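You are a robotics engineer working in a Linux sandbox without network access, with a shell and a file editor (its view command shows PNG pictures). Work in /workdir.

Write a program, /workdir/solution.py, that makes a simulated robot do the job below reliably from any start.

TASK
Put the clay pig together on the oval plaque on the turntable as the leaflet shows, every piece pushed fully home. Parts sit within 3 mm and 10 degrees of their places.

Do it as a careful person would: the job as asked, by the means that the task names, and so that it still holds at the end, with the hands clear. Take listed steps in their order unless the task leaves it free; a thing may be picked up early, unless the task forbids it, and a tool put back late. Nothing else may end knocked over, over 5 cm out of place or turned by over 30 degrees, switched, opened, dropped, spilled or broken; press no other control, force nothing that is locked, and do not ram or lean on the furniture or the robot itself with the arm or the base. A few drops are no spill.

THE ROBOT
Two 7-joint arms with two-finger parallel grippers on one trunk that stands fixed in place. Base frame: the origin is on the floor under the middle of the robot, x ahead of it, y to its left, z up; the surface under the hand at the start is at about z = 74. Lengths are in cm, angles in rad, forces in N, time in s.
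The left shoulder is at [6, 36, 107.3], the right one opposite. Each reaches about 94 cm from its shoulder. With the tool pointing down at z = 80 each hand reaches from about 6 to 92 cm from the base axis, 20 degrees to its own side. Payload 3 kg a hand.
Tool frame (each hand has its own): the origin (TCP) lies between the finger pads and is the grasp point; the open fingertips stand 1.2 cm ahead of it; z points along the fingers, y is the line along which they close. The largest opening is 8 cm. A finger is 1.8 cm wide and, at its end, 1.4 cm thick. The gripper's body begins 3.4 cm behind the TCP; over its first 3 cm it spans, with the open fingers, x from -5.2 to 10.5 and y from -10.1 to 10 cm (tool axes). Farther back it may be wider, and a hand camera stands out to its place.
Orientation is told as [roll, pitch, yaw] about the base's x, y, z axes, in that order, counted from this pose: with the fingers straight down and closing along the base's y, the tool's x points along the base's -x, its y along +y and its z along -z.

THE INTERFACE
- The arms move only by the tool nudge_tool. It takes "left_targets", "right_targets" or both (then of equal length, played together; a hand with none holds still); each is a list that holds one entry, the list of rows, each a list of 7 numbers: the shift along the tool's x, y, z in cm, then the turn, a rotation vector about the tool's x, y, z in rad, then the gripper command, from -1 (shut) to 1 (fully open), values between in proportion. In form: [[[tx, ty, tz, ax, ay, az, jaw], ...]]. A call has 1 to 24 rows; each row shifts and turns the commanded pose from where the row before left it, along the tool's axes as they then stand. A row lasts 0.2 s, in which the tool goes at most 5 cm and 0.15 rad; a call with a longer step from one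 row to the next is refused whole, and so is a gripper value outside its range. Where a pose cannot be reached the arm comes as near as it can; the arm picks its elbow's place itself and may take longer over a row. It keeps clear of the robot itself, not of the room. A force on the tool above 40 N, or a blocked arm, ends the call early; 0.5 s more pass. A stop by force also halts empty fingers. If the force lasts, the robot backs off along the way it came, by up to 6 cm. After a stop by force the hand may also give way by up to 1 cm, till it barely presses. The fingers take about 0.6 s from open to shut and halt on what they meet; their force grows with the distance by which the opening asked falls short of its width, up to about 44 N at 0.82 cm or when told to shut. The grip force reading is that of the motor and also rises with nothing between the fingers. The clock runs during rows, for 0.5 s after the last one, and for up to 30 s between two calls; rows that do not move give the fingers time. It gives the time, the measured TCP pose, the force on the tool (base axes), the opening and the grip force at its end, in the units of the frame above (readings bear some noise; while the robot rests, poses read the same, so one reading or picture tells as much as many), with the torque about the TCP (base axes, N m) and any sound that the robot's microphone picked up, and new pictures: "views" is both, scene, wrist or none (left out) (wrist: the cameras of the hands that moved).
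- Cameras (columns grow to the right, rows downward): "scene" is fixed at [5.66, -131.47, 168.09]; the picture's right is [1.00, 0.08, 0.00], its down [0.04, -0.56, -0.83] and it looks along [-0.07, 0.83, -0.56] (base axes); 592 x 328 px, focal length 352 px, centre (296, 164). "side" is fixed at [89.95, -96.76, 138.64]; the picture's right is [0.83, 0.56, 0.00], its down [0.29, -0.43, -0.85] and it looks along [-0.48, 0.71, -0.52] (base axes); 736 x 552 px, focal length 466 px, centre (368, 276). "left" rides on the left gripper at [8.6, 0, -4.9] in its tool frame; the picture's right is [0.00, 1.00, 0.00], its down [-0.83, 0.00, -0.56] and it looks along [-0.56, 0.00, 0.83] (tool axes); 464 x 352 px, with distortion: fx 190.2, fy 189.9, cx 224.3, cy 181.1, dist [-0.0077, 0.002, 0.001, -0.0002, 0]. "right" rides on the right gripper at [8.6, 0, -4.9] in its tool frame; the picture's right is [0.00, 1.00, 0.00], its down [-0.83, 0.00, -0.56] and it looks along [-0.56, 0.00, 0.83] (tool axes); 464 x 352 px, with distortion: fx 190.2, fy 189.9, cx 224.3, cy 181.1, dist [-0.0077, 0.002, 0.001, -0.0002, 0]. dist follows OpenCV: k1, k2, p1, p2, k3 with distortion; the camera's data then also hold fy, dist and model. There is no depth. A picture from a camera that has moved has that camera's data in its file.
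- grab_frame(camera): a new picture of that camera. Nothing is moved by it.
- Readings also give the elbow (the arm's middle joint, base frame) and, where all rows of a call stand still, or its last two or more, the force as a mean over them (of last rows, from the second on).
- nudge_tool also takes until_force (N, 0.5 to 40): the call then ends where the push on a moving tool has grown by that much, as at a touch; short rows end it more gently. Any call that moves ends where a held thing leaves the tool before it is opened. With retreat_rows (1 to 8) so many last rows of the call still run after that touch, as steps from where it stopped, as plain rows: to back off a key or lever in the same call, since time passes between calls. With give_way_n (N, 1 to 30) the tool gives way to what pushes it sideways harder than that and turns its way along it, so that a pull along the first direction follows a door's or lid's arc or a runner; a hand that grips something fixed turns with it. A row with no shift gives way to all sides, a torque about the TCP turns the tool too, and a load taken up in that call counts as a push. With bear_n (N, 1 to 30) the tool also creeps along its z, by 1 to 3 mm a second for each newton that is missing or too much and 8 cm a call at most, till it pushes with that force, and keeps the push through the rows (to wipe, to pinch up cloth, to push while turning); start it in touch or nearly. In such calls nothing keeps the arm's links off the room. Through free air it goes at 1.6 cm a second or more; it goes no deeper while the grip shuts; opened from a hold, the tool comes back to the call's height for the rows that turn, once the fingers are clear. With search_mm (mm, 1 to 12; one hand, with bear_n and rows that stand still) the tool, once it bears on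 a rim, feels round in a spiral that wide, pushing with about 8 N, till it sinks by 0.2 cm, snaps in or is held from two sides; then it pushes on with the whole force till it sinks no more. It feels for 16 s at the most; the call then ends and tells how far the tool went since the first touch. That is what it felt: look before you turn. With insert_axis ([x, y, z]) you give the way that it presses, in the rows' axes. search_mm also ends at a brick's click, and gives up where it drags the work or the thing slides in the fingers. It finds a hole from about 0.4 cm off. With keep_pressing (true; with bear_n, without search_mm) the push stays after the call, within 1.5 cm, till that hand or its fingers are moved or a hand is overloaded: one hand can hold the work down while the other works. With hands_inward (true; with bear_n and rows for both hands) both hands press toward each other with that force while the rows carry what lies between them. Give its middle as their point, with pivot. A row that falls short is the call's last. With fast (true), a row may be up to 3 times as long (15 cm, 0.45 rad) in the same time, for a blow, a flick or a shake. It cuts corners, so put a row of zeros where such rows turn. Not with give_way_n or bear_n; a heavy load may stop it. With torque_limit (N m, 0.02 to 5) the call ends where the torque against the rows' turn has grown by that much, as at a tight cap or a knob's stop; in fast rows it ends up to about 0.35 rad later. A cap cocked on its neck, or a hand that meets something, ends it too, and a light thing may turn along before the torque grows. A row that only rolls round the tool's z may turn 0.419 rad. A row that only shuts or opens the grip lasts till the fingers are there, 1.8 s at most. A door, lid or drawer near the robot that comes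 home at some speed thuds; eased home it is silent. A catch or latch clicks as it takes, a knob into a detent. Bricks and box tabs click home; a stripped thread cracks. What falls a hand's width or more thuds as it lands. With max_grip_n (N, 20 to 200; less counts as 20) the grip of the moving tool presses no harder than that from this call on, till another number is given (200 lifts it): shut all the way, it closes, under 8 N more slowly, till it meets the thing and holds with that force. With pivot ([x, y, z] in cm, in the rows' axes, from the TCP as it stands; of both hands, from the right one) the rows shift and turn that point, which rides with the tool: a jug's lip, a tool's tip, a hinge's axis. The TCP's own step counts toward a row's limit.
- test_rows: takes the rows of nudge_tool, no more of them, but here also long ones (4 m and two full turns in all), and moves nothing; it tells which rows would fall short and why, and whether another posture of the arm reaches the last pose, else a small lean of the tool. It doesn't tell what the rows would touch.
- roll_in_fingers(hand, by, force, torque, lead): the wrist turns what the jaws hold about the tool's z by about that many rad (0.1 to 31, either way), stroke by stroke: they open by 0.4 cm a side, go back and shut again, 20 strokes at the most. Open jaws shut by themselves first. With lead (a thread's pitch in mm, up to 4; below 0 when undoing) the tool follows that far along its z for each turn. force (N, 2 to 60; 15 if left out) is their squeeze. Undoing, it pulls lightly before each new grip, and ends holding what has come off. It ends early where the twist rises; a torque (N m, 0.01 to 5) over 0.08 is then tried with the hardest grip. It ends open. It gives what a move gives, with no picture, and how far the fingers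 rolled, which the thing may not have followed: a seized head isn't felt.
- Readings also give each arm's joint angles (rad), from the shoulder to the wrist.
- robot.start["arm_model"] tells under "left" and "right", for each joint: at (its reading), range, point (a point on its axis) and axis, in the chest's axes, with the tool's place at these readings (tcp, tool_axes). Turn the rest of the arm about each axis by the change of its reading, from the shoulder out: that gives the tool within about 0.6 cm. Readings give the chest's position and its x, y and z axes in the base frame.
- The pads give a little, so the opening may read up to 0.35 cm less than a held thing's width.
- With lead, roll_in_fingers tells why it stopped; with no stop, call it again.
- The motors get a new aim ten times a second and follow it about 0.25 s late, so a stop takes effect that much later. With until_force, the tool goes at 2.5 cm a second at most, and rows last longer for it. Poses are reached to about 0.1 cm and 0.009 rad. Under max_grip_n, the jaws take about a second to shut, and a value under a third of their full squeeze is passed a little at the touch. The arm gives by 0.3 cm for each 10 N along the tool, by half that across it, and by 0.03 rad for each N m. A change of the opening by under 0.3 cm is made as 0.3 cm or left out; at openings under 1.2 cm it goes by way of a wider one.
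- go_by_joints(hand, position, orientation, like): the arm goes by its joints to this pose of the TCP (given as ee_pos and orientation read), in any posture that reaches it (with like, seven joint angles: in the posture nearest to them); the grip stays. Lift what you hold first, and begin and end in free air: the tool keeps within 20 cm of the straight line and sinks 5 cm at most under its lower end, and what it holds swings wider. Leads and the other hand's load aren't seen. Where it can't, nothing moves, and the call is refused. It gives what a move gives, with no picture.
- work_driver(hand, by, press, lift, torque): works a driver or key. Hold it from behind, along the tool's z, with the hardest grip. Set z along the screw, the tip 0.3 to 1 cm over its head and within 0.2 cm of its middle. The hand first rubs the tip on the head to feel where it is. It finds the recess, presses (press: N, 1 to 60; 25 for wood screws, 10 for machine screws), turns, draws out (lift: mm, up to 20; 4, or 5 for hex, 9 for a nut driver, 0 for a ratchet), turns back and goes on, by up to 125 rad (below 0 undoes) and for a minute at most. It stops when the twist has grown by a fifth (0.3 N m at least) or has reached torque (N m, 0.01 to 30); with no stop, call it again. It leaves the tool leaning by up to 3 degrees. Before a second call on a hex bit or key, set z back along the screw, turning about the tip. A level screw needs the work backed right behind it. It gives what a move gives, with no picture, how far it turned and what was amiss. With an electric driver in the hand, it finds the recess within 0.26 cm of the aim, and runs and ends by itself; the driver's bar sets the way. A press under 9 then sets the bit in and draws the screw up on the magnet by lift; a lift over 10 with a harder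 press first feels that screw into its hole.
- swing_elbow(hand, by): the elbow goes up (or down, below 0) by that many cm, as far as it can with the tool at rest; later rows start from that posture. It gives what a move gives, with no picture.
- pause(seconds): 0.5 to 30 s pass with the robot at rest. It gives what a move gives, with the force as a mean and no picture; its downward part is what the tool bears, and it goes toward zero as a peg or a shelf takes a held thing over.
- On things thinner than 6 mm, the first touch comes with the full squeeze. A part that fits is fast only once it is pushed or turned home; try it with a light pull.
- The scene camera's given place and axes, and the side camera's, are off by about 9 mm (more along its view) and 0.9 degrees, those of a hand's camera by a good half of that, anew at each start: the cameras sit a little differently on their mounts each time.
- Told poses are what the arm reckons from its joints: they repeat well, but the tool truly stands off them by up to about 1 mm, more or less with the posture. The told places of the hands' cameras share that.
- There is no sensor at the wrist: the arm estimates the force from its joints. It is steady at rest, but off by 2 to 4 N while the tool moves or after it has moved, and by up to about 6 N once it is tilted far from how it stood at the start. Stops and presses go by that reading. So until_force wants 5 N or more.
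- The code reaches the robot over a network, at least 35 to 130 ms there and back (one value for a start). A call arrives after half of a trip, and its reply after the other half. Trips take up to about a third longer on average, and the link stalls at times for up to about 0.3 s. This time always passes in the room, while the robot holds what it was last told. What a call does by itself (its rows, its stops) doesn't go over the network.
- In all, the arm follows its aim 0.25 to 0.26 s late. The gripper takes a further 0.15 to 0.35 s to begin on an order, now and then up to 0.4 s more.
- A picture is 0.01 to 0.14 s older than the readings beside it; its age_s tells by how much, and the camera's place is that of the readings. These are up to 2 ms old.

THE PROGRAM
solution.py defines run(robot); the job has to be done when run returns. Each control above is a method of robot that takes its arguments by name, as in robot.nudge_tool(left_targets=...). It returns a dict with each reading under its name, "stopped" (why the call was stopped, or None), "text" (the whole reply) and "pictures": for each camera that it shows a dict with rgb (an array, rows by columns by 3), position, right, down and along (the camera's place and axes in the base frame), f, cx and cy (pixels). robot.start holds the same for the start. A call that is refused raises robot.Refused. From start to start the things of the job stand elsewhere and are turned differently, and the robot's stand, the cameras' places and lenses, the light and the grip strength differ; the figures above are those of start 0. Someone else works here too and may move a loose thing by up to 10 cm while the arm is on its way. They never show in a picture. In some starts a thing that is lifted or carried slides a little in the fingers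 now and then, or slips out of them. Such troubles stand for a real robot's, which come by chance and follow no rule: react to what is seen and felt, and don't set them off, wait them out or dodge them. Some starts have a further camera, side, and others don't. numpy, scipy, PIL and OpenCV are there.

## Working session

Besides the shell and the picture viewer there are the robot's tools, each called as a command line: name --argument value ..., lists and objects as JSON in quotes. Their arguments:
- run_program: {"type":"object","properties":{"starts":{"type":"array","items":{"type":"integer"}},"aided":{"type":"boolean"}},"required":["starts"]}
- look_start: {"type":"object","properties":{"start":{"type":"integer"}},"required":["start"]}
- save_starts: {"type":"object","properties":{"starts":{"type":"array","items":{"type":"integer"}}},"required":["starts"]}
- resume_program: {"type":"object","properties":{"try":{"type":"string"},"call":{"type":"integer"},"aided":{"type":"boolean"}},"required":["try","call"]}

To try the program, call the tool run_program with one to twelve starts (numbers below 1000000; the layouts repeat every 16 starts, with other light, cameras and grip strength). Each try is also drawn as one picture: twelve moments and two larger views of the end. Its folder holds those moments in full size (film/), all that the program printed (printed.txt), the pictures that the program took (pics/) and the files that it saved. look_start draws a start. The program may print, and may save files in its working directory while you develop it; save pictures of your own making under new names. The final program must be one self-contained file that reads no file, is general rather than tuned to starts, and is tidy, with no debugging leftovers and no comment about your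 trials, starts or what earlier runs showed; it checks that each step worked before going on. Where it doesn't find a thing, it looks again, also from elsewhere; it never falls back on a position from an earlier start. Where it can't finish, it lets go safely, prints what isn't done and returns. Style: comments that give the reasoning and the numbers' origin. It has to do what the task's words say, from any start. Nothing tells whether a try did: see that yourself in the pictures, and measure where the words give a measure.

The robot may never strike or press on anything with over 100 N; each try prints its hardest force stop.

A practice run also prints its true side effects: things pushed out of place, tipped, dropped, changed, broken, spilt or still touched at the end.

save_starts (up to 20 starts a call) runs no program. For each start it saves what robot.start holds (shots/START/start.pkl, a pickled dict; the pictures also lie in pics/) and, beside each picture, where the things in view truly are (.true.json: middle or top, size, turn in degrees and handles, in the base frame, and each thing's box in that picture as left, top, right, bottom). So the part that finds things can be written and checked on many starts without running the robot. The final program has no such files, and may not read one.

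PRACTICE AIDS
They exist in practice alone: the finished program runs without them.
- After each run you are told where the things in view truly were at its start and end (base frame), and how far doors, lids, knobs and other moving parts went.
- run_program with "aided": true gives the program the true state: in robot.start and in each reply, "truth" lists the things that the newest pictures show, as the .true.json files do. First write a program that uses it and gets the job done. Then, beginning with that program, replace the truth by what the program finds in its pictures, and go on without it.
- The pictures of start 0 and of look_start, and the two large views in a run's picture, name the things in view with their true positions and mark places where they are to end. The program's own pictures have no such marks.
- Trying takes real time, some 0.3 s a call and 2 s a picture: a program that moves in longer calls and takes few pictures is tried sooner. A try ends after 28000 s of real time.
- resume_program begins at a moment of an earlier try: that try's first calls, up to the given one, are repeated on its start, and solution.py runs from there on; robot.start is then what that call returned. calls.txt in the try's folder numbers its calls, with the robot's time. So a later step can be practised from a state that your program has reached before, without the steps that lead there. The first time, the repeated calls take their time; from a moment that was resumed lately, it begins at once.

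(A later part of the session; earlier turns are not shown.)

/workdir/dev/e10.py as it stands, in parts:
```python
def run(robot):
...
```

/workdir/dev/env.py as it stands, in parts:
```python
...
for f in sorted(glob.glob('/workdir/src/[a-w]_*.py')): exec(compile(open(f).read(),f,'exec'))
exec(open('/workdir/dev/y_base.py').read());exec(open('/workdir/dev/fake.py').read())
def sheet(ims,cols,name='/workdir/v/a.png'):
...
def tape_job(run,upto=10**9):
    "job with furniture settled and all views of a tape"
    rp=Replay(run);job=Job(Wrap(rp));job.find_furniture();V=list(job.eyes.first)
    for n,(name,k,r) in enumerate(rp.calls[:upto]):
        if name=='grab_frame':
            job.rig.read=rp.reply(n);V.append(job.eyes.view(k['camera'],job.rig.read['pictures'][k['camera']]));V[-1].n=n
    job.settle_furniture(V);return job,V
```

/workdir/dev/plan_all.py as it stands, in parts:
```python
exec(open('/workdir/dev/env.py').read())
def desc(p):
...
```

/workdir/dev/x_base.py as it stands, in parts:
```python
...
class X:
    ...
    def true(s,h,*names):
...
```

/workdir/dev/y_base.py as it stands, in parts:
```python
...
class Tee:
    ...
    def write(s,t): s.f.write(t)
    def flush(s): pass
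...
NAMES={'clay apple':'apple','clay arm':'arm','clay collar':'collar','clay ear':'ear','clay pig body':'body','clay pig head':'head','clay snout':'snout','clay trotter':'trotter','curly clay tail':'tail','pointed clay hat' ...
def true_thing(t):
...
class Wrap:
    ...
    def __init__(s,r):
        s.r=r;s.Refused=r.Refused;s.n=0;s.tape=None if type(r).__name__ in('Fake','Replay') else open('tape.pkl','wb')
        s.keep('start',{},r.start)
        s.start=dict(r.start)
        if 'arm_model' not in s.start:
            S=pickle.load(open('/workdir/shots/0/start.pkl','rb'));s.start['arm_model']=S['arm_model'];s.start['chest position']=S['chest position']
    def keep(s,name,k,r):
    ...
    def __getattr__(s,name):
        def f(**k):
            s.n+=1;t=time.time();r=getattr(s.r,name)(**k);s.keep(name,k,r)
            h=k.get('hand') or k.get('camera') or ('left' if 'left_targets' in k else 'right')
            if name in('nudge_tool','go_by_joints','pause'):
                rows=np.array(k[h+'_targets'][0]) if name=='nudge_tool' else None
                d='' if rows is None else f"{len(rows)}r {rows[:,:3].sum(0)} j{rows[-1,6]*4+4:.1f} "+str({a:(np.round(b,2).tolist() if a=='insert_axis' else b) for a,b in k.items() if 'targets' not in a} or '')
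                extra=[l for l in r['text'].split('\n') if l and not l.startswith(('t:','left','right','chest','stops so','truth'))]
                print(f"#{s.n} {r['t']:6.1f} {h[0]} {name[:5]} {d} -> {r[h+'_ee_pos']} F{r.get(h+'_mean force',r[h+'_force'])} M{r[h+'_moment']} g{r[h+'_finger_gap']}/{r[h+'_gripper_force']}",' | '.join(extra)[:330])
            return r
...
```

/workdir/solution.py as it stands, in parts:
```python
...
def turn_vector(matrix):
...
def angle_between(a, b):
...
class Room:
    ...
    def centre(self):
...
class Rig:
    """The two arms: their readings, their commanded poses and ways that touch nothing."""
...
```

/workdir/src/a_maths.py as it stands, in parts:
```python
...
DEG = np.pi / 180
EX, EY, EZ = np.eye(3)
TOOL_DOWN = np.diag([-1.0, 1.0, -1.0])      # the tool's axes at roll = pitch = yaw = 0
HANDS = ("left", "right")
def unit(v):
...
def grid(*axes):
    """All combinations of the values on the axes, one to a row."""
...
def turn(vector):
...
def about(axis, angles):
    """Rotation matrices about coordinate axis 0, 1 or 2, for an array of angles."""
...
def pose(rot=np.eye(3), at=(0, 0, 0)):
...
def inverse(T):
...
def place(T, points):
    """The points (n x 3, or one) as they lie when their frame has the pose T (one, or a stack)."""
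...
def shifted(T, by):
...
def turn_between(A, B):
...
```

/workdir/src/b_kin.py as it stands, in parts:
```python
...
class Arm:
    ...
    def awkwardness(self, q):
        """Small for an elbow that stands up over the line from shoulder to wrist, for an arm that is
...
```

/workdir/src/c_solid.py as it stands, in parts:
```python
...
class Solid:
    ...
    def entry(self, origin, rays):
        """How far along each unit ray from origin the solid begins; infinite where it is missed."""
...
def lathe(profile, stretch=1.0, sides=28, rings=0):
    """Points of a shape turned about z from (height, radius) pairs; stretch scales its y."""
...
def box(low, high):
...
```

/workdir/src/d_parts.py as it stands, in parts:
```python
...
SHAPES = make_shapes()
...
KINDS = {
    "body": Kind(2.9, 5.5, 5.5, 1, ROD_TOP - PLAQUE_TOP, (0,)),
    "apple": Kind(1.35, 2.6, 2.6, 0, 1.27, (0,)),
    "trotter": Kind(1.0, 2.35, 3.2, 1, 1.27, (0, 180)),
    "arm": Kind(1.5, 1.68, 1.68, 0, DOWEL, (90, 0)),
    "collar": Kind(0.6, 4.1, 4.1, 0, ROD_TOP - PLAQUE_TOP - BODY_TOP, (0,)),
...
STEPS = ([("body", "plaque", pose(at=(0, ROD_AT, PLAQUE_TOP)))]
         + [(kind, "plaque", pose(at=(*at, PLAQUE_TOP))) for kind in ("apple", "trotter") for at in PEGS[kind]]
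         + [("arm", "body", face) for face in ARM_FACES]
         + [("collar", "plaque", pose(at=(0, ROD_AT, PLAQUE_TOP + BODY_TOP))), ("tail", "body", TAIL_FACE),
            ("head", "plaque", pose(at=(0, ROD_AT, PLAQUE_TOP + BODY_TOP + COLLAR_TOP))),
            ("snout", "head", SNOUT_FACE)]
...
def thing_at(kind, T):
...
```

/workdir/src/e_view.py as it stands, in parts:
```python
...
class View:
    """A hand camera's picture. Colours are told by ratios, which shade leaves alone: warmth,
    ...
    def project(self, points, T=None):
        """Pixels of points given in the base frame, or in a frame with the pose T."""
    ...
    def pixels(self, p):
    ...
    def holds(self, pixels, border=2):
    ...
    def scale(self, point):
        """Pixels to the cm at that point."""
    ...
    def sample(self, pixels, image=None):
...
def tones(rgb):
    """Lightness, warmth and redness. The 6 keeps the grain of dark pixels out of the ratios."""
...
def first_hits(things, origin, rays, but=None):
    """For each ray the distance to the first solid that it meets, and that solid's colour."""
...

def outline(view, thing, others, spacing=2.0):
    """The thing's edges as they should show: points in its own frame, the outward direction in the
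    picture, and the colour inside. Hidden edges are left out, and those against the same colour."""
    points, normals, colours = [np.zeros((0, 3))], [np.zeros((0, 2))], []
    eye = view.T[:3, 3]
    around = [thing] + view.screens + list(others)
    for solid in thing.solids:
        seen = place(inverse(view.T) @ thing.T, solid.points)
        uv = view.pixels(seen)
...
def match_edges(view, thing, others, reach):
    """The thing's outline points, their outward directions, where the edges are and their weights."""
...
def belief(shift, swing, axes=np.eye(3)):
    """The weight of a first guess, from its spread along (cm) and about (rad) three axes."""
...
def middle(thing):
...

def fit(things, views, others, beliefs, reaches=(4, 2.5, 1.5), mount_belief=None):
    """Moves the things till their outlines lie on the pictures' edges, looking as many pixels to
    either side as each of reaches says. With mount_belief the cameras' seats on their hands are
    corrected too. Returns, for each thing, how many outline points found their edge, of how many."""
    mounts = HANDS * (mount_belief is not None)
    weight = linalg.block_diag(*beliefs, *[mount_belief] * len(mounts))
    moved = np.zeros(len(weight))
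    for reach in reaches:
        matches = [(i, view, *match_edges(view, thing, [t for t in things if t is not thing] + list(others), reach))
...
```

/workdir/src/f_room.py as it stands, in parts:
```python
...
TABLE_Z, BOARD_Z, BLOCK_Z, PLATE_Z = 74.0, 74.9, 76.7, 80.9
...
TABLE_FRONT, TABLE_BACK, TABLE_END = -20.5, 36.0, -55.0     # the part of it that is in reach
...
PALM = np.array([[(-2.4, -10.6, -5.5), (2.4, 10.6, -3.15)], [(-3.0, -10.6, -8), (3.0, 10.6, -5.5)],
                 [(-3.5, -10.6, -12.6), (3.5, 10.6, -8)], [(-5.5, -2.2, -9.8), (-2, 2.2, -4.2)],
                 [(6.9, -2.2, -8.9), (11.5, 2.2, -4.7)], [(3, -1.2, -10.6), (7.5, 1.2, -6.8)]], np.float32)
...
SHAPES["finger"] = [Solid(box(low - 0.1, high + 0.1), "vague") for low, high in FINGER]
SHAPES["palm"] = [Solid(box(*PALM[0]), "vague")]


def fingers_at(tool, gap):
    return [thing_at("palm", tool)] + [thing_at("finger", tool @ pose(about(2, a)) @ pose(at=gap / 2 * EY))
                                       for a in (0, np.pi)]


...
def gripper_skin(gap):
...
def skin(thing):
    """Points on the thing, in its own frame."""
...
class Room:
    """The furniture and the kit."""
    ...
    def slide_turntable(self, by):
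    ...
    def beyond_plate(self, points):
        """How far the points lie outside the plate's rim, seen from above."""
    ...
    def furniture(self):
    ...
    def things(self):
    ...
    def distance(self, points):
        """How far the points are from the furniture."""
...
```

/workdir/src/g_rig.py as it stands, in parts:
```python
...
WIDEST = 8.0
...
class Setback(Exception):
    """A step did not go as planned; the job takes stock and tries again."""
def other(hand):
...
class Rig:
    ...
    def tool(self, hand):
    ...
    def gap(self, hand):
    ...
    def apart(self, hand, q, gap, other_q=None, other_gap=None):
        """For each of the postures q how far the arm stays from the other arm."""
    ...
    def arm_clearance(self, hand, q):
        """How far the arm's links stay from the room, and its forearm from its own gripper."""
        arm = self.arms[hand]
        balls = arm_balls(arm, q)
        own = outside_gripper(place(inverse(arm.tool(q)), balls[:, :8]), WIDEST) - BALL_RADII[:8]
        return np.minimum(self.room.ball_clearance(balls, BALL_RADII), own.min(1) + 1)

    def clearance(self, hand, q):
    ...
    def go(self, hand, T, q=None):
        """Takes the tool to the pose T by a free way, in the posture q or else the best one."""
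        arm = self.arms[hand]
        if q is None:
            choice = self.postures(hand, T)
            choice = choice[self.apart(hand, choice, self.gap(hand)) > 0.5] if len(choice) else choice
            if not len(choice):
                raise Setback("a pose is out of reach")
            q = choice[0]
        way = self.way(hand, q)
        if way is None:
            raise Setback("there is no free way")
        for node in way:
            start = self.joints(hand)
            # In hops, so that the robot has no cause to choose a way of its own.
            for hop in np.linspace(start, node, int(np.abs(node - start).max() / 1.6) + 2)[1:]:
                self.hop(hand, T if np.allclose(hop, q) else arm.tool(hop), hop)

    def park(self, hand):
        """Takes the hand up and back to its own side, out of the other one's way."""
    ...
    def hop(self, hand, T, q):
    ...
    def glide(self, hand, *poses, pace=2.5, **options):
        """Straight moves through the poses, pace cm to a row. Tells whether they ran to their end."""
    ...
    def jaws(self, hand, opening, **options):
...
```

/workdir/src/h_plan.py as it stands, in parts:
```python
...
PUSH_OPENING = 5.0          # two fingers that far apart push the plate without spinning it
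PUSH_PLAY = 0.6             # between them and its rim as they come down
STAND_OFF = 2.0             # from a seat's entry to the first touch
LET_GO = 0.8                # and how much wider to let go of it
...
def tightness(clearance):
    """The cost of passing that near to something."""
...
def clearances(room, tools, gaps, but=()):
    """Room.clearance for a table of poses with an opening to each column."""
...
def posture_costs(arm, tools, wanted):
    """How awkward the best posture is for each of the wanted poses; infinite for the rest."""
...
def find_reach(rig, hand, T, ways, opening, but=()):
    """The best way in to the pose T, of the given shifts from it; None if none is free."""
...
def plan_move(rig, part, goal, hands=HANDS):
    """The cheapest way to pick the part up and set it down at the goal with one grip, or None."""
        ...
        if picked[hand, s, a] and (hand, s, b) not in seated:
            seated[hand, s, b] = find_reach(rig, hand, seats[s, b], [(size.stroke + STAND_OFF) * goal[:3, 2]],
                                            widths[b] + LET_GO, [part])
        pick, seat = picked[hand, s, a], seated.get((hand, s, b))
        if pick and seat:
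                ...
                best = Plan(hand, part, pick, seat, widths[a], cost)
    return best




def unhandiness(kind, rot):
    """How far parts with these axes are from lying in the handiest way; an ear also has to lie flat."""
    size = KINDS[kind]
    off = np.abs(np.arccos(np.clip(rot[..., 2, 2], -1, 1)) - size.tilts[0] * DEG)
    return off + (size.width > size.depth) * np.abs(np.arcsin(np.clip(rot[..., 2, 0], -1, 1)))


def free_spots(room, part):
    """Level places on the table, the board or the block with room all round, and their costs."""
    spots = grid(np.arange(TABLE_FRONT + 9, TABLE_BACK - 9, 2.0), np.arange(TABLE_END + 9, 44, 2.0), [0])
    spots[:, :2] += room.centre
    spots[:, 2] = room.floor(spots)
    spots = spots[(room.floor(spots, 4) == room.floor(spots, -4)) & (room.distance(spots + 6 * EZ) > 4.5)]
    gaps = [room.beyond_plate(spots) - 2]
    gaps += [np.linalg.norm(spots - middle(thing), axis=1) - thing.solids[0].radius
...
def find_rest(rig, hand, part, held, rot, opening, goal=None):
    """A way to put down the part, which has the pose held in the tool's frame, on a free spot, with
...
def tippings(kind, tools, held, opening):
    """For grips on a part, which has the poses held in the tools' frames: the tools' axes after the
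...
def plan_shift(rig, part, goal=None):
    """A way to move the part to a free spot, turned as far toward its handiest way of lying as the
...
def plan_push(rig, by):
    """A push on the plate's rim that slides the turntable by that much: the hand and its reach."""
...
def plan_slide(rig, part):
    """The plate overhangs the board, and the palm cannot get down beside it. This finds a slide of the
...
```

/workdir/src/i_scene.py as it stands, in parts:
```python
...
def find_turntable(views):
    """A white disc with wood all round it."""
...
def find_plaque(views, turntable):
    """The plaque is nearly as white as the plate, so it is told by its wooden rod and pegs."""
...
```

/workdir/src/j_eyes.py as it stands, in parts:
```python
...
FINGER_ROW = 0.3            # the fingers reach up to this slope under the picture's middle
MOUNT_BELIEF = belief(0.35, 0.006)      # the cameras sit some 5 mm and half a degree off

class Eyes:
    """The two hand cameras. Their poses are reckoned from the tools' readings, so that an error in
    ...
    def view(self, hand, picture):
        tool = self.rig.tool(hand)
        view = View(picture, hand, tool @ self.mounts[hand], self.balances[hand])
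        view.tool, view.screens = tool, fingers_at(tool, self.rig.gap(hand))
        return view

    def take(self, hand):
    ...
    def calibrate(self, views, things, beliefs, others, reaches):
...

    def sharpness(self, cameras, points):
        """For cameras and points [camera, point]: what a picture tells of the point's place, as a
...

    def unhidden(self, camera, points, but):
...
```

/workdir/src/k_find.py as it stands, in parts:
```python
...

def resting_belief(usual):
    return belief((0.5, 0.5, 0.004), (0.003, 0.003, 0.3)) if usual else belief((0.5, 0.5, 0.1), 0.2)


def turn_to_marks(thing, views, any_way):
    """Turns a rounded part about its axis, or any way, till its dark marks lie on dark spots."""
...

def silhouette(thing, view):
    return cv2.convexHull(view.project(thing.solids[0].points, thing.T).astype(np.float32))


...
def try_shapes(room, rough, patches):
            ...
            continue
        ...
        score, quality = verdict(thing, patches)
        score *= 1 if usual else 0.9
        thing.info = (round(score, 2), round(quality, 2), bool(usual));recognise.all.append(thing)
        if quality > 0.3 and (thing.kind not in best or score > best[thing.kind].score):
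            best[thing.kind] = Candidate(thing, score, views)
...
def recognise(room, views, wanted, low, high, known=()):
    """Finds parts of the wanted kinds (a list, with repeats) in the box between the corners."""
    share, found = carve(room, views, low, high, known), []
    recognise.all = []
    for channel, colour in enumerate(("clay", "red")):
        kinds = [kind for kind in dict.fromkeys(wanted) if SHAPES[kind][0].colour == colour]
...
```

```bash
cd /workdir; cp -r src /tmp/src_bak0; python3 - <<'E'
import re
def sub(f,a,b,n=1):
    s=open(f).read();assert s.count(a)>=1,(f,a);open(f,'w').write(s.replace(a,b) if n==0 else s.replace(a,b,n))
f='src/e_view.py'
s=open(f).read();i=s.index('def fit(things')
s=s[:i]+'''def fit(things, views, others, beliefs, reaches=(4, 2.5, 1.5), mount_belief=None, riders=()):
    """Moves the things till their outlines lie on the pictures' edges, looking as many pixels to
    either side as each of reaches says. Riders move with the first thing. With mount_belief the
    cameras' seats on their hands are corrected too. Returns, for each thing, how many outline
    points found their edge, of how many."""
    mounts = HANDS * (mount_belief is not None)
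    weight = linalg.block_diag(*beliefs, *[mount_belief] * len(mounts))
    moved = np.zeros(len(weight))
    members = list(enumerate(things)) + [(0, rider) for rider in riders]
    around = [thing for _, thing in members] + list(others)
    for reach in reaches:
        matches = [(i, thing, view, *match_edges(view, thing, [t for t in around if t is not thing], reach))
                   for i, thing in members for view in views]
        for _ in range(4):
            normal, pull, tally = weight.copy(), -weight @ moved, np.zeros((len(things), 2))
            pivots = [middle(thing) for thing in things]
            for i, thing, view, points, normals, edges, trust in matches:
                world = place(thing.T, points)
                p = place(inverse(view.T), world)
                miss = np.sum((edges - view.pixels(p)) * normals, 1)
                slope = normals * view.focal / p[:, 2:]
                slope = np.c_[slope, -np.sum(slope * p[:, :2], 1) / p[:, 2]]
                in_base = slope @ view.T[:3, :3].T
                rows = np.zeros((len(p), len(weight) // 6, 6))
                rows[:, i] = np.c_[in_base, np.cross(world - pivots[i], in_base)]
                if mounts:
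                    rows[:, len(things) + mounts.index(view.hand)] = -np.c_[slope, np.cross(p, slope)]
                rows = rows.reshape(len(p), len(weight))
                # Wrong edges are many pixels off and right ones a fraction of one.
                w = trust / (1 + (miss / (0.4 * reach)) ** 2)
                normal += rows.T @ (w[:, None] * rows)
                pull += rows.T @ (w * miss)
                tally[i] += np.sum(trust * np.exp(-0.5 * (miss / 0.8) ** 2)), len(miss)
            change = np.linalg.solve(normal, pull).reshape(-1, 6)
            moved += change.ravel()
            for i, thing in members:
                thing.T = pose(turn(change[i, 3:]), pivots[i] + change[i, :3]) @ shifted(thing.T, -pivots[i])
            for view in views if mounts else ():
                d = change[len(things) + mounts.index(view.hand)]
                view.T = view.T @ pose(turn(d[3:]), d[:3])
    return tally


def refit(thing, views, others, weight, moves, good=0.7):
    """Fits the thing from where it is thought to be, and, unless that share of its outline then lies
    on edges, also after each of the moves (shift and turn about its middle). Returns the best share."""
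    start, pivot, results = thing.T, middle(thing), []
    for move in np.r_[np.zeros((1, 6)), np.reshape(moves, (-1, 6))]:
        thing.T = pose(turn(move[3:]), pivot + move[:3]) @ shifted(start, -pivot)
        found, count = fit([thing], views, others, [weight], (5, 2.5, 1.5))[0]
        results.append((found / (count + 10) - 0.04 * move.any(), thing.T))
        if results[0][0] > good:
            break
    share, thing.T = max(results, key=lambda result: result[0])
    return share


'''
open(f,'w').write(s)
f='src/f_room.py'
sub(f,'''SHAPES["palm"] = [Solid(box(*PALM[0]), "vague")]


def fingers_at(tool, gap):
    return [thing_at("palm", tool)] + [thing_at("finger", tool @ pose(about(2, a)) @ pose(at=gap / 2 * EY))
                                       for a in (0, np.pi)]
''','''SHAPES["gripper"] = [Solid(box(low, high), "vague") for low, high in PALM]
SHAPES["palm"] = SHAPES["gripper"][:1]      # all that its own camera can see of it


def gripper_at(tool, gap, body="gripper"):
    return [thing_at(body, tool)] + [thing_at("finger", tool @ pose(about(2, a)) @ pose(at=gap / 2 * EY))
                                     for a in (0, np.pi)]
''')
E
grep -n "fingers_at" src/*.py dev/y_base.py dev/env.py; ls runs/011_start0/pics | head -50; grep -n "trotter" runs/011_start0/log.txt | cut -c1-200 | head
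```

```text
src/j_eyes.py:25:        view.tool, view.screens = tool, fingers_at(tool, self.rig.gap(hand))
097_left.json
097_left.png
103_left.json
103_left.png
109_left.json
109_left.png
115_left.json
115_left.png
7:   TRUE clay trotter [61.3, -3.0, 83.8] -91.0 0 
15:   TRUE clay trotter [61.3, -3.0, 83.9] -91.0 0 
23:   TRUE clay trotter [61.3, -3.1, 83.9] -91.0 0 
31:   TRUE clay trotter [61.3, -3.0, 83.8] -91.0 0 
```

```bash
cd /workdir; python3 - <<'E'
def sub(f,a,b,n=1):
    s=open(f).read();assert s.count(a)>=1,(f,a);open(f,'w').write(s.replace(a,b) if n==0 else s.replace(a,b,n))
f='src/j_eyes.py'
sub(f,'''        tool = self.rig.tool(hand)
        view = View(picture, hand, tool @ self.mounts[hand], self.balances[hand])
        view.tool, view.screens = tool, fingers_at(tool, self.rig.gap(hand))
        return view
''','''        rig = self.rig
        view = View(picture, hand, rig.tool(hand) @ self.mounts[hand], self.balances[hand])
        view.tool = rig.tool(hand)
        view.screens = gripper_at(view.tool, rig.gap(hand), "palm") + gripper_at(rig.tool(other(hand)), rig.gap(other(hand)))
        return view
''')
s=open(f).read();i=s.index('    def sharpness')
s=s[:i]+'''    def sharpness(self, cameras, points, normals=None):
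        """For cameras and points [camera, point]: what a picture tells of the point's place, as a
        3 x 3 matrix in (pixels / cm) squared; zero where the point is out of the picture. A point
        with a normal lies on a face, and only shows from that side."""
        lens = self.first[0]
        seen = place(inverse(cameras), points)
        slope = seen[..., :2] / np.maximum(seen[..., 2:], 0.1)
        inside = lens.holds(slope * lens.focal + lens.centre, 14) & (slope[..., 1] < FINGER_ROW)
        rays = points - cameras[:, None, :3, 3]
        weight, rays = inside * lens.focal[0] ** 2 / np.sum(rays ** 2, -1), unit(rays)
        if normals is None:
            # Parts on the table hide each other in a flat view, so only views over 40 degrees count fully.
            weight *= np.where(points[:, 2] < PLATE_Z, np.clip((-rays[..., 2] - 0.5) / 0.2, 0, 1), 1)
        else:
            weight *= np.clip((-np.sum(rays * normals, -1) - 0.6) / 0.2, 0, 1)
        return weight[..., None, None] * (np.eye(3) - rays[..., None] * rays[..., None, :])

    def study(self, hand, points, views, distance, enough, but=(), normals=None, foci=None, most=8, floor=0,
              pitches=(-28, -10, 8, 24), busy=()):
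        """Adds pictures to views, taken from about that far, till the points have been seen well
        and from different sides: till the log of the determinant of their sharpness is enough.
        The things in but do not hide them; the other arm will take the postures in busy."""
        rig, mount, second = self.rig, self.mounts[hand], other(hand)
        screens = [thing for thing in rig.room.furniture() + rig.room.things() if thing not in but]
        screens += gripper_at(rig.arms[second].tool(busy[-1]), rig.gap(second)) if len(busy) else []
        foci = points.mean(0, keepdims=True) if foci is None else foci
        yaw, pitch, side = grid(np.arange(0, 360, 30), pitches, [0, -25, 25][:3 if len(foci) < 3 else 1]).T
        rot = about(2, yaw * DEG) @ about(1, pitch * DEG) @ TOOL_DOWN
        # The focus lies 24 degrees off the fingers' direction: in the middle of the free picture.
        sight = about(1, -24 * DEG) @ about(0, side * DEG) @ EZ * distance + mount[:3, 3]
        tools = pose(rot, foci[:, None] - (rot @ sight[..., None])[..., 0]).reshape(-1, 4, 4)
        tools = tools[place(tools, gripper_skin(WIDEST)[::7])[..., 2].min(1) > floor]
        offers, postures = self.sharpness(tools @ mount, points, normals), {}
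        known = np.eye(3) + sum(self.sharpness(view.T[None], points, normals)[0] * unhidden(view.T, points, screens)[:, None, None]
                                for view in views if not len(busy))
        known = known + sum(self.sharpness(rig.arms[second].tool(q[None]) @ self.mounts[second], points)[0] for q in busy[-1:])

        def worth(information):
            return np.minimum(np.linalg.slogdet(information)[1], enough).mean(-1)

        def posture(T):
            q = rig.postures(hand, T) if rig.room.clearance(T[None], rig.gap(hand))[0] > 1.5 else []
            for theirs in busy:
                q = q[rig.apart(hand, q, rig.gap(hand), theirs, rig.gap(second) + LET_GO) > 1.5] if len(q) else q
            return q[0] if len(q) and rig.arms[hand].awkwardness(q[0]) < 4 else None

        while most:
            here = rig.tool(hand)
            trouble = 1 + np.linalg.norm(tools[:, :3, 3] - here[:3, 3], axis=1) / 150 + turn_between(tools, here) / 6
            gains = worth(known + offers) - worth(known)
            while True:             # only the most promising poses are checked for free sight and reach
                i = np.argmax(gains / trouble)
                if gains[i] < (0.06 if len(foci) > 1 else 0.3):
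                    return
                if i in postures:
                    break
                offers[i] *= unhidden(tools[i] @ mount, points, screens)[:, None, None]
                postures[i] = posture(tools[i]) if offers[i].any() else None
                gains[i] = (postures[i] is not None) * (worth(known + offers[i]) - worth(known))
                offers[i] *= postures[i] is not None
            way = rig.way(hand, postures[i])
            if way is not None:
                rig.travel(hand, way, tools[i])
                views.append(self.take(hand))
                known, most = known + offers[i], most - 1
            offers[i] = 0


'''
open(f,'w').write(s)
sub('src/e_view.py','''def outline(view,''','''def unhidden(camera, points, things):
    rays = points - camera[:3, 3]
    return first_hits(things, camera[:3, 3], unit(rays))[0] > np.linalg.norm(rays, axis=1) - 0.2


def outline(view,''')
f='src/g_rig.py'
sub(f,'''        arm = self.arms[hand]
        if q is None:
            choice''','''        if q is None:
            choice''')
sub(f,'''            raise Setback("there is no free way")
        for node in way:
''','''            raise Setback("there is no free way")
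        self.travel(hand, way, T)

    def travel(self, hand, way, T):
        for node in way:
''')
sub(f,"self.hop(hand, T if np.allclose(hop, q) else arm.tool(hop), hop)","self.hop(hand, T if np.allclose(hop, way[-1]) else self.arms[hand].tool(hop), hop)")

f='src/h_plan.py'
sub(f,'''    return best




def unhandiness''','''    return best


def plan_seat(rig, hand, goal):
    """The best way to the goal for the part that the hand holds, as it now lies in the fingers."""
    load, opening = rig.load[hand], rig.gap(hand) + LET_GO
    size, ways = KINDS[load.kind], []
    tools = (goal @ pose(about(2, np.linspace(0, 2 * np.pi, size.turns or 36, endpoint=False))) @ inverse(load.T))[None]
    costs = tightness(clearances(rig.room, tools, np.full(tools.shape[1], opening)))
    costs = (costs + posture_costs(rig.arms[hand], tools, np.isfinite(costs)) + 0.3 * turn_between(tools, rig.tool(hand)))[0]
    for i in np.argsort(costs)[:np.isfinite(costs).sum()]:
        reach = find_reach(rig, hand, tools[0, i], [(size.stroke + STAND_OFF) * goal[:3, 2]], opening)
        ways += [(reach.cost + costs[i], reach)] if reach else []
        if len(ways) > 3:
            break
    return min(ways, key=lambda way: way[0])[1] if ways else None


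def unhandiness''')

f='src/k_find.py'
sub(f,'''def silhouette(''','''def tokens(thing):
    """Where a trotter's cleft may be and a snout's nostrils are, and which way those spots face."""
    points, normals = ([(0, -1.65, 1.1), (0, 1.65, 1.1)], [-EY, EY]) if thing.kind == "trotter" else ([1.5 * EZ], [EZ])
    return place(thing.T, points), np.array(normals) @ thing.T[:3, :3].T


def read_tokens(thing, views, others):
    """Turns a trotter to its cleft and a snout to its nostrils. Tells whether the pictures show them."""
    points, normals = tokens(thing)
    plain = [(view, end) for view in views for end in np.flatnonzero(
        (np.sum(unit(view.T[:3, 3] - points) * normals, 1) > 0.55) & (view.scale(points) > 9)
        & view.holds(view.project(points), 8) & unhidden(view.T, points, view.screens + others))]
    if plain and thing.kind == "snout":
        turn_to_marks(thing, [view for view, _ in plain], False)
    elif plain:
        # The cleft is a dark line under 1 mm wide that runs up the middle of one end.
        x, z = grid(np.arange(-10, 11) * 0.05, np.linspace(0.75, 1.45, 8)).T
        y = 1.364 * np.sqrt((1.21 - 0.4 * (z - 0.95) ** 2) ** 2 - x ** 2)
        votes = 0
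        for view, end in plain:
            across = tones(view.sample(view.project(np.c_[x, (2 * end - 1) * y, z], thing.T)))[0].reshape(21, -1).mean(1)
            dip = np.max(np.minimum(across[:-8], across[8:]) - across[4:-4])
            votes += (1 - 2 * end) * np.clip(dip - 0.07, -0.07, 0.14)
        thing.T = thing.T @ pose(about(2, np.pi * (votes < 0)))
    return bool(plain)


def silhouette(''')
sub(f,"score *= 1 if usual else 0.9","score *= 1 if usual else 0.95")
sub(f,'''        thing.info = (round(score, 2), round(quality, 2), bool(usual));recognise.all.append(thing)
''','')
sub(f,"    recognise.all = []\n","")
E
cat > src/m_job.py <<'E'
# ----------------------------------------------------------------------------------------------
# Knowing where things are
# ----------------------------------------------------------------------------------------------
ON_A_TOP = belief((2, 2, 0.01), (0.001, 0.001, 0.1))
LEAFLET_BELIEF = belief((2, 2, 0.2), (0.01, 0.02, 0.1))
GOOD_FIT = 0.45             # the share of a part's outline that lies on edges where it really is
LYING_MOVES = [(0, 0, 0, 0, 0, a * DEG) for a in (15, -15)]


class Lookout:
    def __init__(self, rig):
        self.rig, self.eyes = rig, Eyes(rig)

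    def find_furniture(self):
        views = self.eyes.first
        turntable = thing_at("turntable", find_turntable(views)[0])
        block, leaflet, plaque = (thing_at(kind, find(views, turntable)[0]) for kind, find in
                                  (("block", find_block), ("leaflet", find_leaflet), ("plaque", find_plaque)))
        self.eyes.calibrate(views, [turntable, block, leaflet], [belief((2, 2, 0.03), 0.002), ON_A_TOP, LEAFLET_BELIEF],
                            [], (6, 3, 1.5))
        self.room = self.rig.room = Room(turntable, block, leaflet, plaque)

    def floor_cells(self):
        """Points just over the table wherever a part can lie and be got at."""
        cells = grid(np.arange(TABLE_FRONT + 2, 24, 2.5), np.arange(-47.5, 48, 2.5), [BOARD_Z + 0.7])
        cells[:, :2] += self.room.centre
        cells[:, 2] = self.room.floor(cells) + 0.7
        return cells[(self.room.beyond_plate(cells) > -1.5) & (self.room.distance(cells) > 0)]

    def survey(self):
        """Pictures of the whole table, each hand taking its own side."""
        cells, views = self.floor_cells(), []
        for hand in HANDS:
            side = self.rig.arms[hand].side
            foci = grid([-11, 0, 13], side * np.array([3, 18, 34]), [BOARD_Z]) + np.r_[self.room.centre, 0]
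            self.rig.park(other(hand))
            self.eyes.study(hand, cells[side * (cells[:, 1] - self.room.centre[1]) > -1], views, 23, 12.3, foci=foci,
                            floor=PLATE_Z + 2)
        return views

    def settle_furniture(self, views):
        room = self.room
        fixed = [belief((2, 2, 0.01), 0.001), ON_A_TOP]
        self.eyes.calibrate(views, [room.turntable, room.block], fixed, [room.leaflet], (10, 6, 3))
        room.plaque.T = find_plaque(views, room.turntable)[0]
        self.eyes.calibrate(views, [room.turntable, room.block, room.plaque], fixed + [ON_A_TOP], [room.leaflet],
                            (4, 2, 1.5))
        room.centre = room.turntable.T[:2, 3].copy()
        fit([room.leaflet], views, [room.turntable, room.plaque], [LEAFLET_BELIEF], (6, 3, 2))

    def missing(self):
        kinds = [kind for kind, _, _ in STEPS]
        for thing in self.room.built + self.room.loose + [load for load in self.rig.load.values() if load]:
            kinds.remove(thing.kind)
        return kinds

    def find_parts(self, views, centre=None, radius=None):
        """Adds those of the missing parts that the pictures show, round the centre or anywhere."""
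        room = self.room
        low, high = (room.centre + (TABLE_FRONT, TABLE_END), room.centre + (27, 52)) if centre is None else (
            centre[:2] - radius, centre[:2] + radius)
        room.loose += recognise(room, views, self.missing(), np.r_[low, TABLE_Z - 0.2], np.r_[high, 82], list(room.loose))

    def nearer_hand(self, point):
        return min(HANDS, key=lambda hand: np.linalg.norm(self.rig.arms[hand].shoulder - point))

    def search(self, centre, radius):
        """Looks for missing parts round the centre."""
        hand, cells, views = self.nearer_hand(centre), self.floor_cells(), []
        cells = cells[np.linalg.norm((cells - centre)[:, :2], axis=1) < radius]
        if len(cells):
            self.rig.park(other(hand))
            self.eyes.study(hand, cells, views, 16 + radius / 2, 13, most=4, floor=PLATE_Z)
        if len(views) > 1:
            self.find_parts(views, centre, radius + 3)

    def beside(self, part):
        return [thing for thing in self.room.furniture() + self.room.things() if thing is not part]

    def confirm(self, part, views):
        """Fits a loose part to new pictures; one that is not there any more is struck off."""
        if refit(part, views, self.beside(part), resting_belief(lies_as_usual(part)), LYING_MOVES) < GOOD_FIT:
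            self.room.loose.remove(part)
            raise Setback(f"the {part.kind} is not where it was seen", middle(part))

    def inspect(self, part):
        """A close look at a loose part, from two sides."""
        hand, views = self.nearer_hand(middle(part)), []
        self.rig.park(other(hand))
        if part.kind in ("trotter", "snout"):
            points, normals = tokens(part)
            self.eyes.study(hand, points, views, 14, 8, [part], normals, middle(part)[None], 1, pitches=LOW_PITCHES)
        points = place(part.T, part.solids[0].points[::29])
        self.eyes.study(hand, points, views, 12 + part.solids[0].radius * 1.5, 14.5, [part], most=2)
        if views:
            self.confirm(part, views)
            if part.kind in ("trotter", "snout") and read_tokens(part, views, self.beside(part)):
                self.confirm(part, views)


E
cat > src/n_work.py <<'E'
# ----------------------------------------------------------------------------------------------
# Handling the parts
# ----------------------------------------------------------------------------------------------
TOUCH = 8                   # N: twice what the force reading may be off while the tool moves
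STEADY_MOUNTS = belief(0.08, 0.003)     # what is left after calibration: the arms' own 1 mm
SLIDES = [(x, 0, z, 0, a * DEG, 0) for x, z, a in ((0, 0.5, 0), (0.5, 0, 0), (-0.5, 0, 0), (0, -0.5, 0),
                                                   (0, 0, 20), (0, 0, -20))]


class Job(Lookout):
    def goal(self, index):
        _, host, seat = STEPS[index]
        return self.host(index).T @ seat

    def host(self, index):
        return next(thing for thing in [self.room.plaque] + self.room.built if thing.kind == STEPS[index][1])

    def held(self, hand):
        """The hand's load where it now is."""
        load = self.rig.load[hand]
        return thing_at(load.kind, self.rig.tool(hand) @ load.T)

    def fetch(self, plan):
        """Picks a loose part up, and finds how it lies in the fingers."""
        rig, hand, part, reach = self.rig, plan.hand, plan.part, plan.pick
        rig.park(other(hand))
        rig.jaws(hand, reach.opening)
        rig.go(hand, reach.entry, reach.q)
        view, grip = self.eyes.take(hand), inverse(part.T) @ reach.T
        if len(outline(view, part, self.beside(part))[0]) > 25:
            self.confirm(part, [view])
        T = part.T @ grip
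        landed = rig.glide(hand, shifted(T, reach.entry[:3, 3] - reach.T[:3, 3]), T, pace=1, until_force=TOUCH)
        if landed:
            rig.jaws(hand, 0)
        self.room.loose.remove(part)
        if not landed or abs(rig.gap(hand) + 0.1 - plan.width) > 0.4:
            rig.jaws(hand, reach.opening)
            rig.glide(hand, reach.entry)
            raise Setback(f"the grip on the {part.kind} failed", middle(part))
        # The fingers draw it to the middle between them, but leave it where it was along them.
        rig.load[hand] = thing_at(part.kind, inverse(rig.tool(hand)) @ part.T)
        rig.load[hand].T[1, 3] = inverse(grip)[1, 3]
        rig.glide(hand, reach.entry, pace=1.5)
        self.gauge_load(hand, [self.eyes.take(hand)])

    def gauge_load(self, hand, views):
        rig, part = self.rig, self.held(hand)
        if rig.gap(hand) < 0.5:
            rig.load[hand] = None
            raise Setback(f"the {part.kind} slipped out", middle(part))
        axes = rig.tool(hand)[:3, :3]
        weight = belief((0.12, 0.03, 0.12), (0.03, 0.1, 0.05), axes)
        share = refit(part, views, self.beside(part), weight, SLIDES @ np.kron(np.eye(2), axes).T)
        if part.kind in ("trotter", "snout") and read_tokens(part, views, self.beside(part)):
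            share = refit(part, views, self.beside(part), weight, ())
        rig.load[hand].T = inverse(rig.tool(hand)) @ part.T
        return share

    def gauge_pig(self, views, host):
        """Fits the plaque with all that is on it, and then the host, which has some play on the rod."""
        room = self.room
        others = room.furniture() + [self.held(hand) for hand in HANDS if self.rig.load[hand]]
        fit([room.plaque], views, others, [belief((0.5, 0.5, 0.05), (0.002, 0.002, 0.05))], (8, 4, 2), STEADY_MOUNTS, room.built)
        if host is not room.plaque:
            fit([host], views, others + [thing for thing in room.things() if thing is not host],
                [belief(0.03, (0.005, 0.005, 0.04))], (3, 1.5))

    def off_seat(self, index, part):
        """The part's pose in its seat's frame, less the turns that make no difference."""
        off, turns = inverse(self.goal(index)) @ part.T, KINDS[part.kind].turns
        roll = np.arctan2(off[1, 0] - off[0, 1], off[0, 0] + off[1, 1])
        return off @ pose(about(2, -(np.round(roll * turns / (2 * np.pi)) * 2 * np.pi / turns if turns else roll)))

    def gauge(self, hand, index, watchers):
        """Both cameras measure the held part against its seat."""
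        views = [self.eyes.take(watcher) for watcher in watchers]
        self.gauge_pig(views, self.host(index))
        self.gauge_load(hand, views)
        return self.off_seat(index, self.held(hand))

    def steer(self, hand, index, off, height, **options):
        """Takes the held part, now that far off, to that height over its seat. The arm stops up to
        1 mm short of its aim, so the aim moves by what is wanted and not to where it is wanted."""
        goal = self.goal(index)
        move = goal @ pose(at=height * EZ) @ inverse(off) @ inverse(goal)
        return self.rig.glide(hand, move @ self.rig.aim[hand], pace=0.5, **options)

    def seat(self, hand, index, reach):
        """Puts the held part on its seat while the other hand looks on from the side."""
        rig, stroke, goal = self.rig, KINDS[self.rig.load[hand].kind].stroke, self.goal(index)
        rig.go(hand, reach.entry, reach.q)
        points = place(goal, np.r_[lathe([(0.3, 0.6), (stroke + 0.3, 0.6)], sides=4), [(0, 0, stroke + 1.5)]])
        views = []
        self.eyes.study(other(hand), points, views, 16 + stroke, 16, most=1, pitches=LOW_PITCHES, busy=reach.run[:-1])
        watchers = [hand] + [other(hand)] * len(views)
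        off = self.gauge(hand, index, watchers)
        if turn_between(off, np.eye(4)) > 25 * DEG:
            raise Setback("the part has to be held another way")
        for _ in range(4):
            self.steer(hand, index, off, stroke + 0.4, until_force=TOUCH)
            off = self.gauge(hand, index, watchers)
            if np.linalg.norm(off[:2, 3]) < 0.08 and turn_between(off, np.eye(4)) < 3 * DEG:
                break
        for height in (stroke - 0.65, -0.05):
            self.steer(hand, index, off, height, until_force=TOUCH)
            off = self.gauge(hand, index, watchers)
        part = self.held(hand)
        rig.jaws(hand, rig.gap(hand) + LET_GO)
        rig.load[hand] = None
        rig.glide(hand, shifted(rig.aim[hand], (stroke + STAND_OFF) * goal[:3, 2]), pace=1.5)
        part.T = self.goal(index) @ inverse(off) @ inverse(self.goal(index)) @ part.T
        self.room.built.append(part)

    def lay_down(self, hand, reach):
        """Puts the held part down on a free spot and finds how it has come to rest."""
        rig = self.rig
        rig.go(hand, reach.entry, reach.q)
        self.gauge_load(hand, [self.eyes.take(hand)])
        part = self.held(hand)
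        drop = place(part.T, skin(part))[:, 2].min() - self.room.floor(middle(part))
        drop = min(drop, place(rig.tool(hand), gripper_skin(reach.opening))[:, 2].min() - self.room.floor(middle(part)))
        rig.glide(hand, shifted(rig.aim[hand], -drop * EZ), pace=1, until_force=TOUCH)
        rig.jaws(hand, rig.gap(hand) + LET_GO)
        rig.load[hand] = None
        rig.glide(hand, reach.entry)
        self.search(middle(part), 4)

    def push_turntable(self, by):
        rig, room = self.rig, self.room
        hand, reach = plan_push(rig, by) or (None, None)
        if not reach:
            raise Setback("the turntable cannot be pushed")
        rig.park(other(hand))
        rig.jaws(hand, PUSH_OPENING)
        rig.go(hand, reach.entry, reach.q)
        rig.glide(hand, reach.T, pace=1, until_force=TOUCH)
        end = shifted(reach.T, by + PUSH_PLAY * unit(by))
        rig.glide(hand, end, pace=0.4)
        room.slide_turntable(by)
        back = shifted(end, -PUSH_PLAY * unit(by))
        rig.glide(hand, back, shifted(back, 4 * EZ))
        views = []
        self.eyes.study(hand, place(room.turntable.T, lathe([(0, 11)], sides=8)), views, 30, 12, [room.plaque], most=2)
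        fit([room.turntable], views, [room.leaflet, room.plaque] + room.built, [belief((2, 2, 0.01), 0.001)], (12, 6, 3))
        fit([room.plaque], views, room.furniture(), [ON_A_TOP], (12, 6, 3, 2), riders=room.built)

    def make_room(self, parts, goal):
        """None of the parts can go to the goal with one grip: moves one of them, or what is in the way."""
        rig, room = self.rig, self.room
        plan = next(filter(None, (plan_shift(rig, part, goal) for part in parts)), None)
        if not plan:
            loose, room.loose = room.loose, parts[:1]
            hemmed_in, room.loose = plan_shift(rig, parts[0]), loose
            if not hemmed_in:
                by = plan_slide(rig, parts[0])
                if by is None:
                    raise Setback(f"the {parts[0].kind} cannot be got at")
                return self.push_turntable(by)
            near = sorted(loose, key=lambda thing: np.linalg.norm(middle(thing) - middle(parts[0])))[1:4]
            plan = next(filter(None, (plan_shift(rig, thing) for thing in near)), None)
            if not plan:
                raise Setback(f"the {parts[0].kind} is hemmed in")
        self.fetch(plan)
        self.lay_down(plan.hand, plan.seat)

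    def advance(self, index):
        """Does the next thing that the step needs."""
        rig, room, goal = self.rig, self.room, self.goal(index)
        parts = [part for part in room.loose if part.kind == STEPS[index][0]]
        hand = next((hand for hand in HANDS if rig.load[hand]), None)
        if hand:
            load = rig.load[hand]
            reach = load.kind == STEPS[index][0] and plan_seat(rig, hand, goal)
            if reach:
                return self.seat(hand, index, reach)
            rot = tippings(load.kind, rig.tool(hand)[None], load.T[None], rig.gap(hand) + LET_GO)[0][0]
            reach = find_rest(rig, hand, self.held(hand), load.T, rot, rig.gap(hand) + LET_GO)
            if not reach:
                raise Setback(f"there is no place for the {load.kind}")
            return self.lay_down(hand, reach)
        if not parts:
            return self.find_parts(self.survey())
        for part in parts:
            if part not in self.inspected:
                self.inspect(part)
                self.inspected.append(part)
        plans = list(filter(None, (plan_move(rig, part, goal) for part in parts)))
        if plans:
            return self.fetch(min(plans, key=lambda plan: plan.cost))
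        self.make_room(parts, goal)

    def work(self):
        self.inspected = []
        self.find_furniture()
        views = self.eyes.first + self.survey()
        self.settle_furniture(views)
        self.find_parts(views)
        for index in range(len(STEPS)):
            for _ in range(12):
                try:
                    self.advance(index)
                except Setback as setback:
                    print(f"Step {index + 1}: {setback.args[0]}.")
                    if len(setback.args) > 1:
                        self.search(setback.args[1], 11)
                if len(self.room.built) > index:
                    break
            else:
                break
            back = np.r_[self.room.centre - self.room.turntable.T[:2, 3], 0]
            if np.linalg.norm(back) > 1.5:
                self.push_turntable(back)
        for hand in HANDS:
            self.rig.park(hand)


E
python3 - <<'E'
def sub(f,a,b,n=1):
    s=open(f).read();assert s.count(a)>=1,(f,a);open(f,'w').write(s.replace(a,b) if n==0 else s.replace(a,b,n))
sub('/workdir/src/k_find.py','''def resting_belief(''','''def lies_as_usual(thing):
    size, (across, _, up) = KINDS[thing.kind], thing.T[2, :3]
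    return (min(abs(np.arccos(np.clip(up, -1, 1)) / DEG - np.array(size.tilts))) < 3
            and (size.width == size.depth or abs(across) < 0.05))


def resting_belief(''')
sub('/workdir/src/j_eyes.py','''MOUNT_BELIEF =''','''LOW_PITCHES = (-62, -45, -28, -10, 8)     # of the tool, for views from 4 to 74 degrees over the level
MOUNT_BELIEF =''')
E
```

```text
(no output)
```

```bash
cd /workdir; cat > dev/z_trace.py <<'E'


def P(*a): print(*a)
def rv(T): return np.degrees(turn_vector(T[:3,:3])).round(0)
def truths(job): return [true_thing(t) for t in job.rig.robot.truth if t['name'] in NAMES]
def err(job,thing):
    c=[t for t in truths(job) if t.kind==thing.kind]
    if not c: return ''
    t=min(c,key=lambda t:np.linalg.norm(middle(t)-middle(thing)))
    return f'[err {thing.kind} {((middle(thing)-middle(t))*10).round(1)} {np.degrees(angle_between(t.T[:3,2],thing.T[:3,2])):.0f}d' +(f' x{np.degrees(angle_between(t.T[:3,0],thing.T[:3,0])):.0f}' if KINDS.get(thing.kind) is None or KINDS[thing.kind].turns else '')+']'
def trace(cls,name,pre=None,post=None):
    f=getattr(cls,name) if cls else globals()[name]
    def g(*a,**k):
        if pre: pre(*a,**k)
        c=time.process_time();r=f(*a,**k)
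        if post: post(r,time.process_time()-c,*a,**k)
        return r
    if cls: setattr(cls,name,g)
    else: globals()[name]=g
def pdesc(p):
    if not p: return None
    el=lambda T:f"el{np.degrees(np.arcsin(-T[2,2])):.0f}/az{np.degrees(np.arctan2(T[1,2],T[0,2])):.0f}/cam{np.degrees(np.arctan2(T[1,0],T[0,0])):.0f}"
    if isinstance(p,Reach): return f'{el(p.T)} c{p.cost:.1f}'
    return f"{p.hand} {p.part.kind} c{p.cost:.1f} w{p.width:.1f} op{p.pick.opening:.1f} pick {pdesc(p.pick)} seat {pdesc(p.seat)}"
def freeze(job):
    room,rig=job.room,job.rig;th=lambda t:t and (t.kind,t.T)
    return dict(f=[th(t) for t in room.furniture()+[room.plaque]],centre=room.centre,built=[th(t) for t in room.built],loose=[th(t) for t in room.loose],insp=[t in job.inspected for t in room.loose],
        mounts=job.eyes.mounts,bal=job.eyes.balances,aim=rig.aim,opening=rig.opening,load={h:th(t) for h,t in rig.load.items()},pic=rig.robot.npic)
def thaw(job,S):
    th=lambda t:t and thing_at(*t);rig=job.rig
    room=job.room=rig.room=Room(*map(th,S['f']));room.centre=S['centre'];room.built=list(map(th,S['built']));room.loose=list(map(th,S['loose']))
    job.inspected=[t for t,i in zip(room.loose,S['insp']) if i];job.eyes.mounts=S['mounts'];job.eyes.balances=S['bal'];rig.aim=S['aim'];rig.opening=S['opening'];rig.load={h:th(t) for h,t in S['load'].items()}
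def snap(job,tag):
    n=job.rig.robot.n
    if job.rig.robot.tape: pickle.dump((n,tag,freeze(job)),job.states);job.states.flush()
def load_state(run,n):
    with open(f'/workdir/runs/{run}/states.pkl','rb') as f:
        while True:
            m,tag,S=pickle.load(f)
            if m==n: return S
def install():
    def adv(j,i): snap(j,'advance');P(f'== step {i} {STEPS[i][0]} call {j.rig.robot.n} t {j.rig.read["t"]:.0f}')
    trace(Job,'advance',adv)
    for n in('inspect','search','push_turntable','lay_down','make_room'): trace(Job,n,lambda j,*a,n=n:P('--',n,[getattr(x,'kind',x) for x in a if isinstance(x,(Thing,np.ndarray,str,int))]))
    trace(Job,'confirm',None,lambda r,c,j,p,v:P('   confirm',p.kind,middle(p),p.T[:3,2],err(j,p)))
    trace(Job,'find_parts',None,lambda r,c,j,*a:P(f'-- parts {c:.0f}s missing',j.missing(),' '.join(f'{t.kind[:3]}{middle(t)[:2].round(0)}t{np.degrees(np.arccos(t.T[2,2])):.0f}' for t in j.room.loose)))
    trace(Job,'gauge_load',lambda j,h,v:snap(j,'load'),lambda r,c,j,h,v:P(f'   load {j.rig.load[h].T[:3,3]} {j.rig.load[h].T[:3,2]}',err(j,j.held(h))))
    trace(Job,'gauge',lambda j,*a:snap(j,'gauge'),lambda r,c,j,h,i,w:P(f'   OFF {(r[:3,3]*10).round(1)} {rv(r)} {c:.1f}s n{len(w)}',err(j,j.host(i)),true_off(j,h,i)))
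    trace(None,'refit',None,lambda r,c,t,v,*a,**k:P(f'   refit {t.kind} {r:.2f} v{len(v)} {c:.1f}s'))
    trace(None,'read_tokens',None,lambda r,c,*a:P('   tokens',r))
    for n in('plan_move','plan_seat','plan_shift'): trace(None,n,None,lambda r,c,*a,n=n,**k:P(f'   {n} {c:.1f}s',pdesc(r)))
    trace(None,'plan_slide',None,lambda r,c,*a:P(f'   plan_slide {c:.1f}s',r))
def true_off(j,h,i):
    L=truths(j);part=j.held(h);a=[t for t in L if t.kind==part.kind];b=[t for t in L if t.kind==STEPS[i][1]]
    if not a or not b: return ''
    t=min(a,key=lambda t:np.linalg.norm(middle(t)-middle(part)));G=b[0].T@STEPS[i][2]
    return f'TRUE {(place(inverse(G),t.T[:3,3])*10).round(1)} {np.degrees(angle_between(t.T[:3,2],G[:3,2])):.0f}d'
def start_job(robot):
    sys.stdout=Tee();install();job=Job(Rig(Wrap(robot)));job.states=open('states.pkl','wb');return job
E
cat > dev/e11.py <<'E'
def run(robot):
    import traceback
    job=start_job(robot)
    try: job.work()
    except Exception: P(traceback.format_exc())
    P('END',len(job.room.built),job.rig.read['t'],time.process_time())
E
cat > build_x <<'E'
#!/bin/bash
cd /workdir; cat src/[a-w]_*.py dev/y_base.py dev/z_trace.py dev/$1.py > solution.py
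E
python3 - <<'E'
def sub(f,a,b,n=1):
    s=open(f).read();assert s.count(a)>=1,(f,a);open(f,'w').write(s.replace(a,b) if n==0 else s.replace(a,b,n))
f='/workdir/dev/y_base.py'
sub(f,"s.r=r;s.Refused=r.Refused;s.n=0;","s.r=r;s.Refused=r.Refused;s.n=0;s.npic=0;s.truth=r.start.get('truth') or [];")
sub(f,"r=getattr(s.r,name)(**k);s.keep(name,k,r)","r=getattr(s.r,name)(**k);s.keep(name,k,r);s.truth=r.get('truth') or s.truth")
sub('/workdir/dev/env.py',"job=Job(Wrap(rp))","job=Job(Rig(Wrap(rp)))")
E
head -12 runs/015_start32/calls.txt | cut -c1-150; python3 -c "
import json;t=json.load(open('/workdir/shots/0/pics/000_left.true.json'));print(t.keys(),t['things'][0])"; grep -n "truth" dev/x_base.py | head -3 | cut -c1-250
```

```text
1 2.5 s go_by_joints
2 5.3 s go_by_joints
3 5.4 s grab_frame
4 8.2 s go_by_joints
5 8.3 s grab_frame
6 10.7 s go_by_joints
7 10.8 s grab_frame
8 13.3 s go_by_joints
9 13.4 s grab_frame
10 16.7 s go_by_joints
11 16.8 s grab_frame
12 19.4 s go_by_joints
dict_keys(['time_s', 'things']) {'name': 'clay arm', 'centre': [47.9, -26.5, 76.0], 'size': [1.6, 1.6, 4.1], 'yaw': -102.0, 'tilt': 0, 'foot_top_z': [74.0, 78.1]}
44:        s.log.append(dict(tag=tag,hand=h,pic=r['pictures'][h],read={k:v for k,v in s.last.items() if k not in('pictures','text')},truth=r.get('truth')))
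49:        for t in r.get('truth') or []:
```

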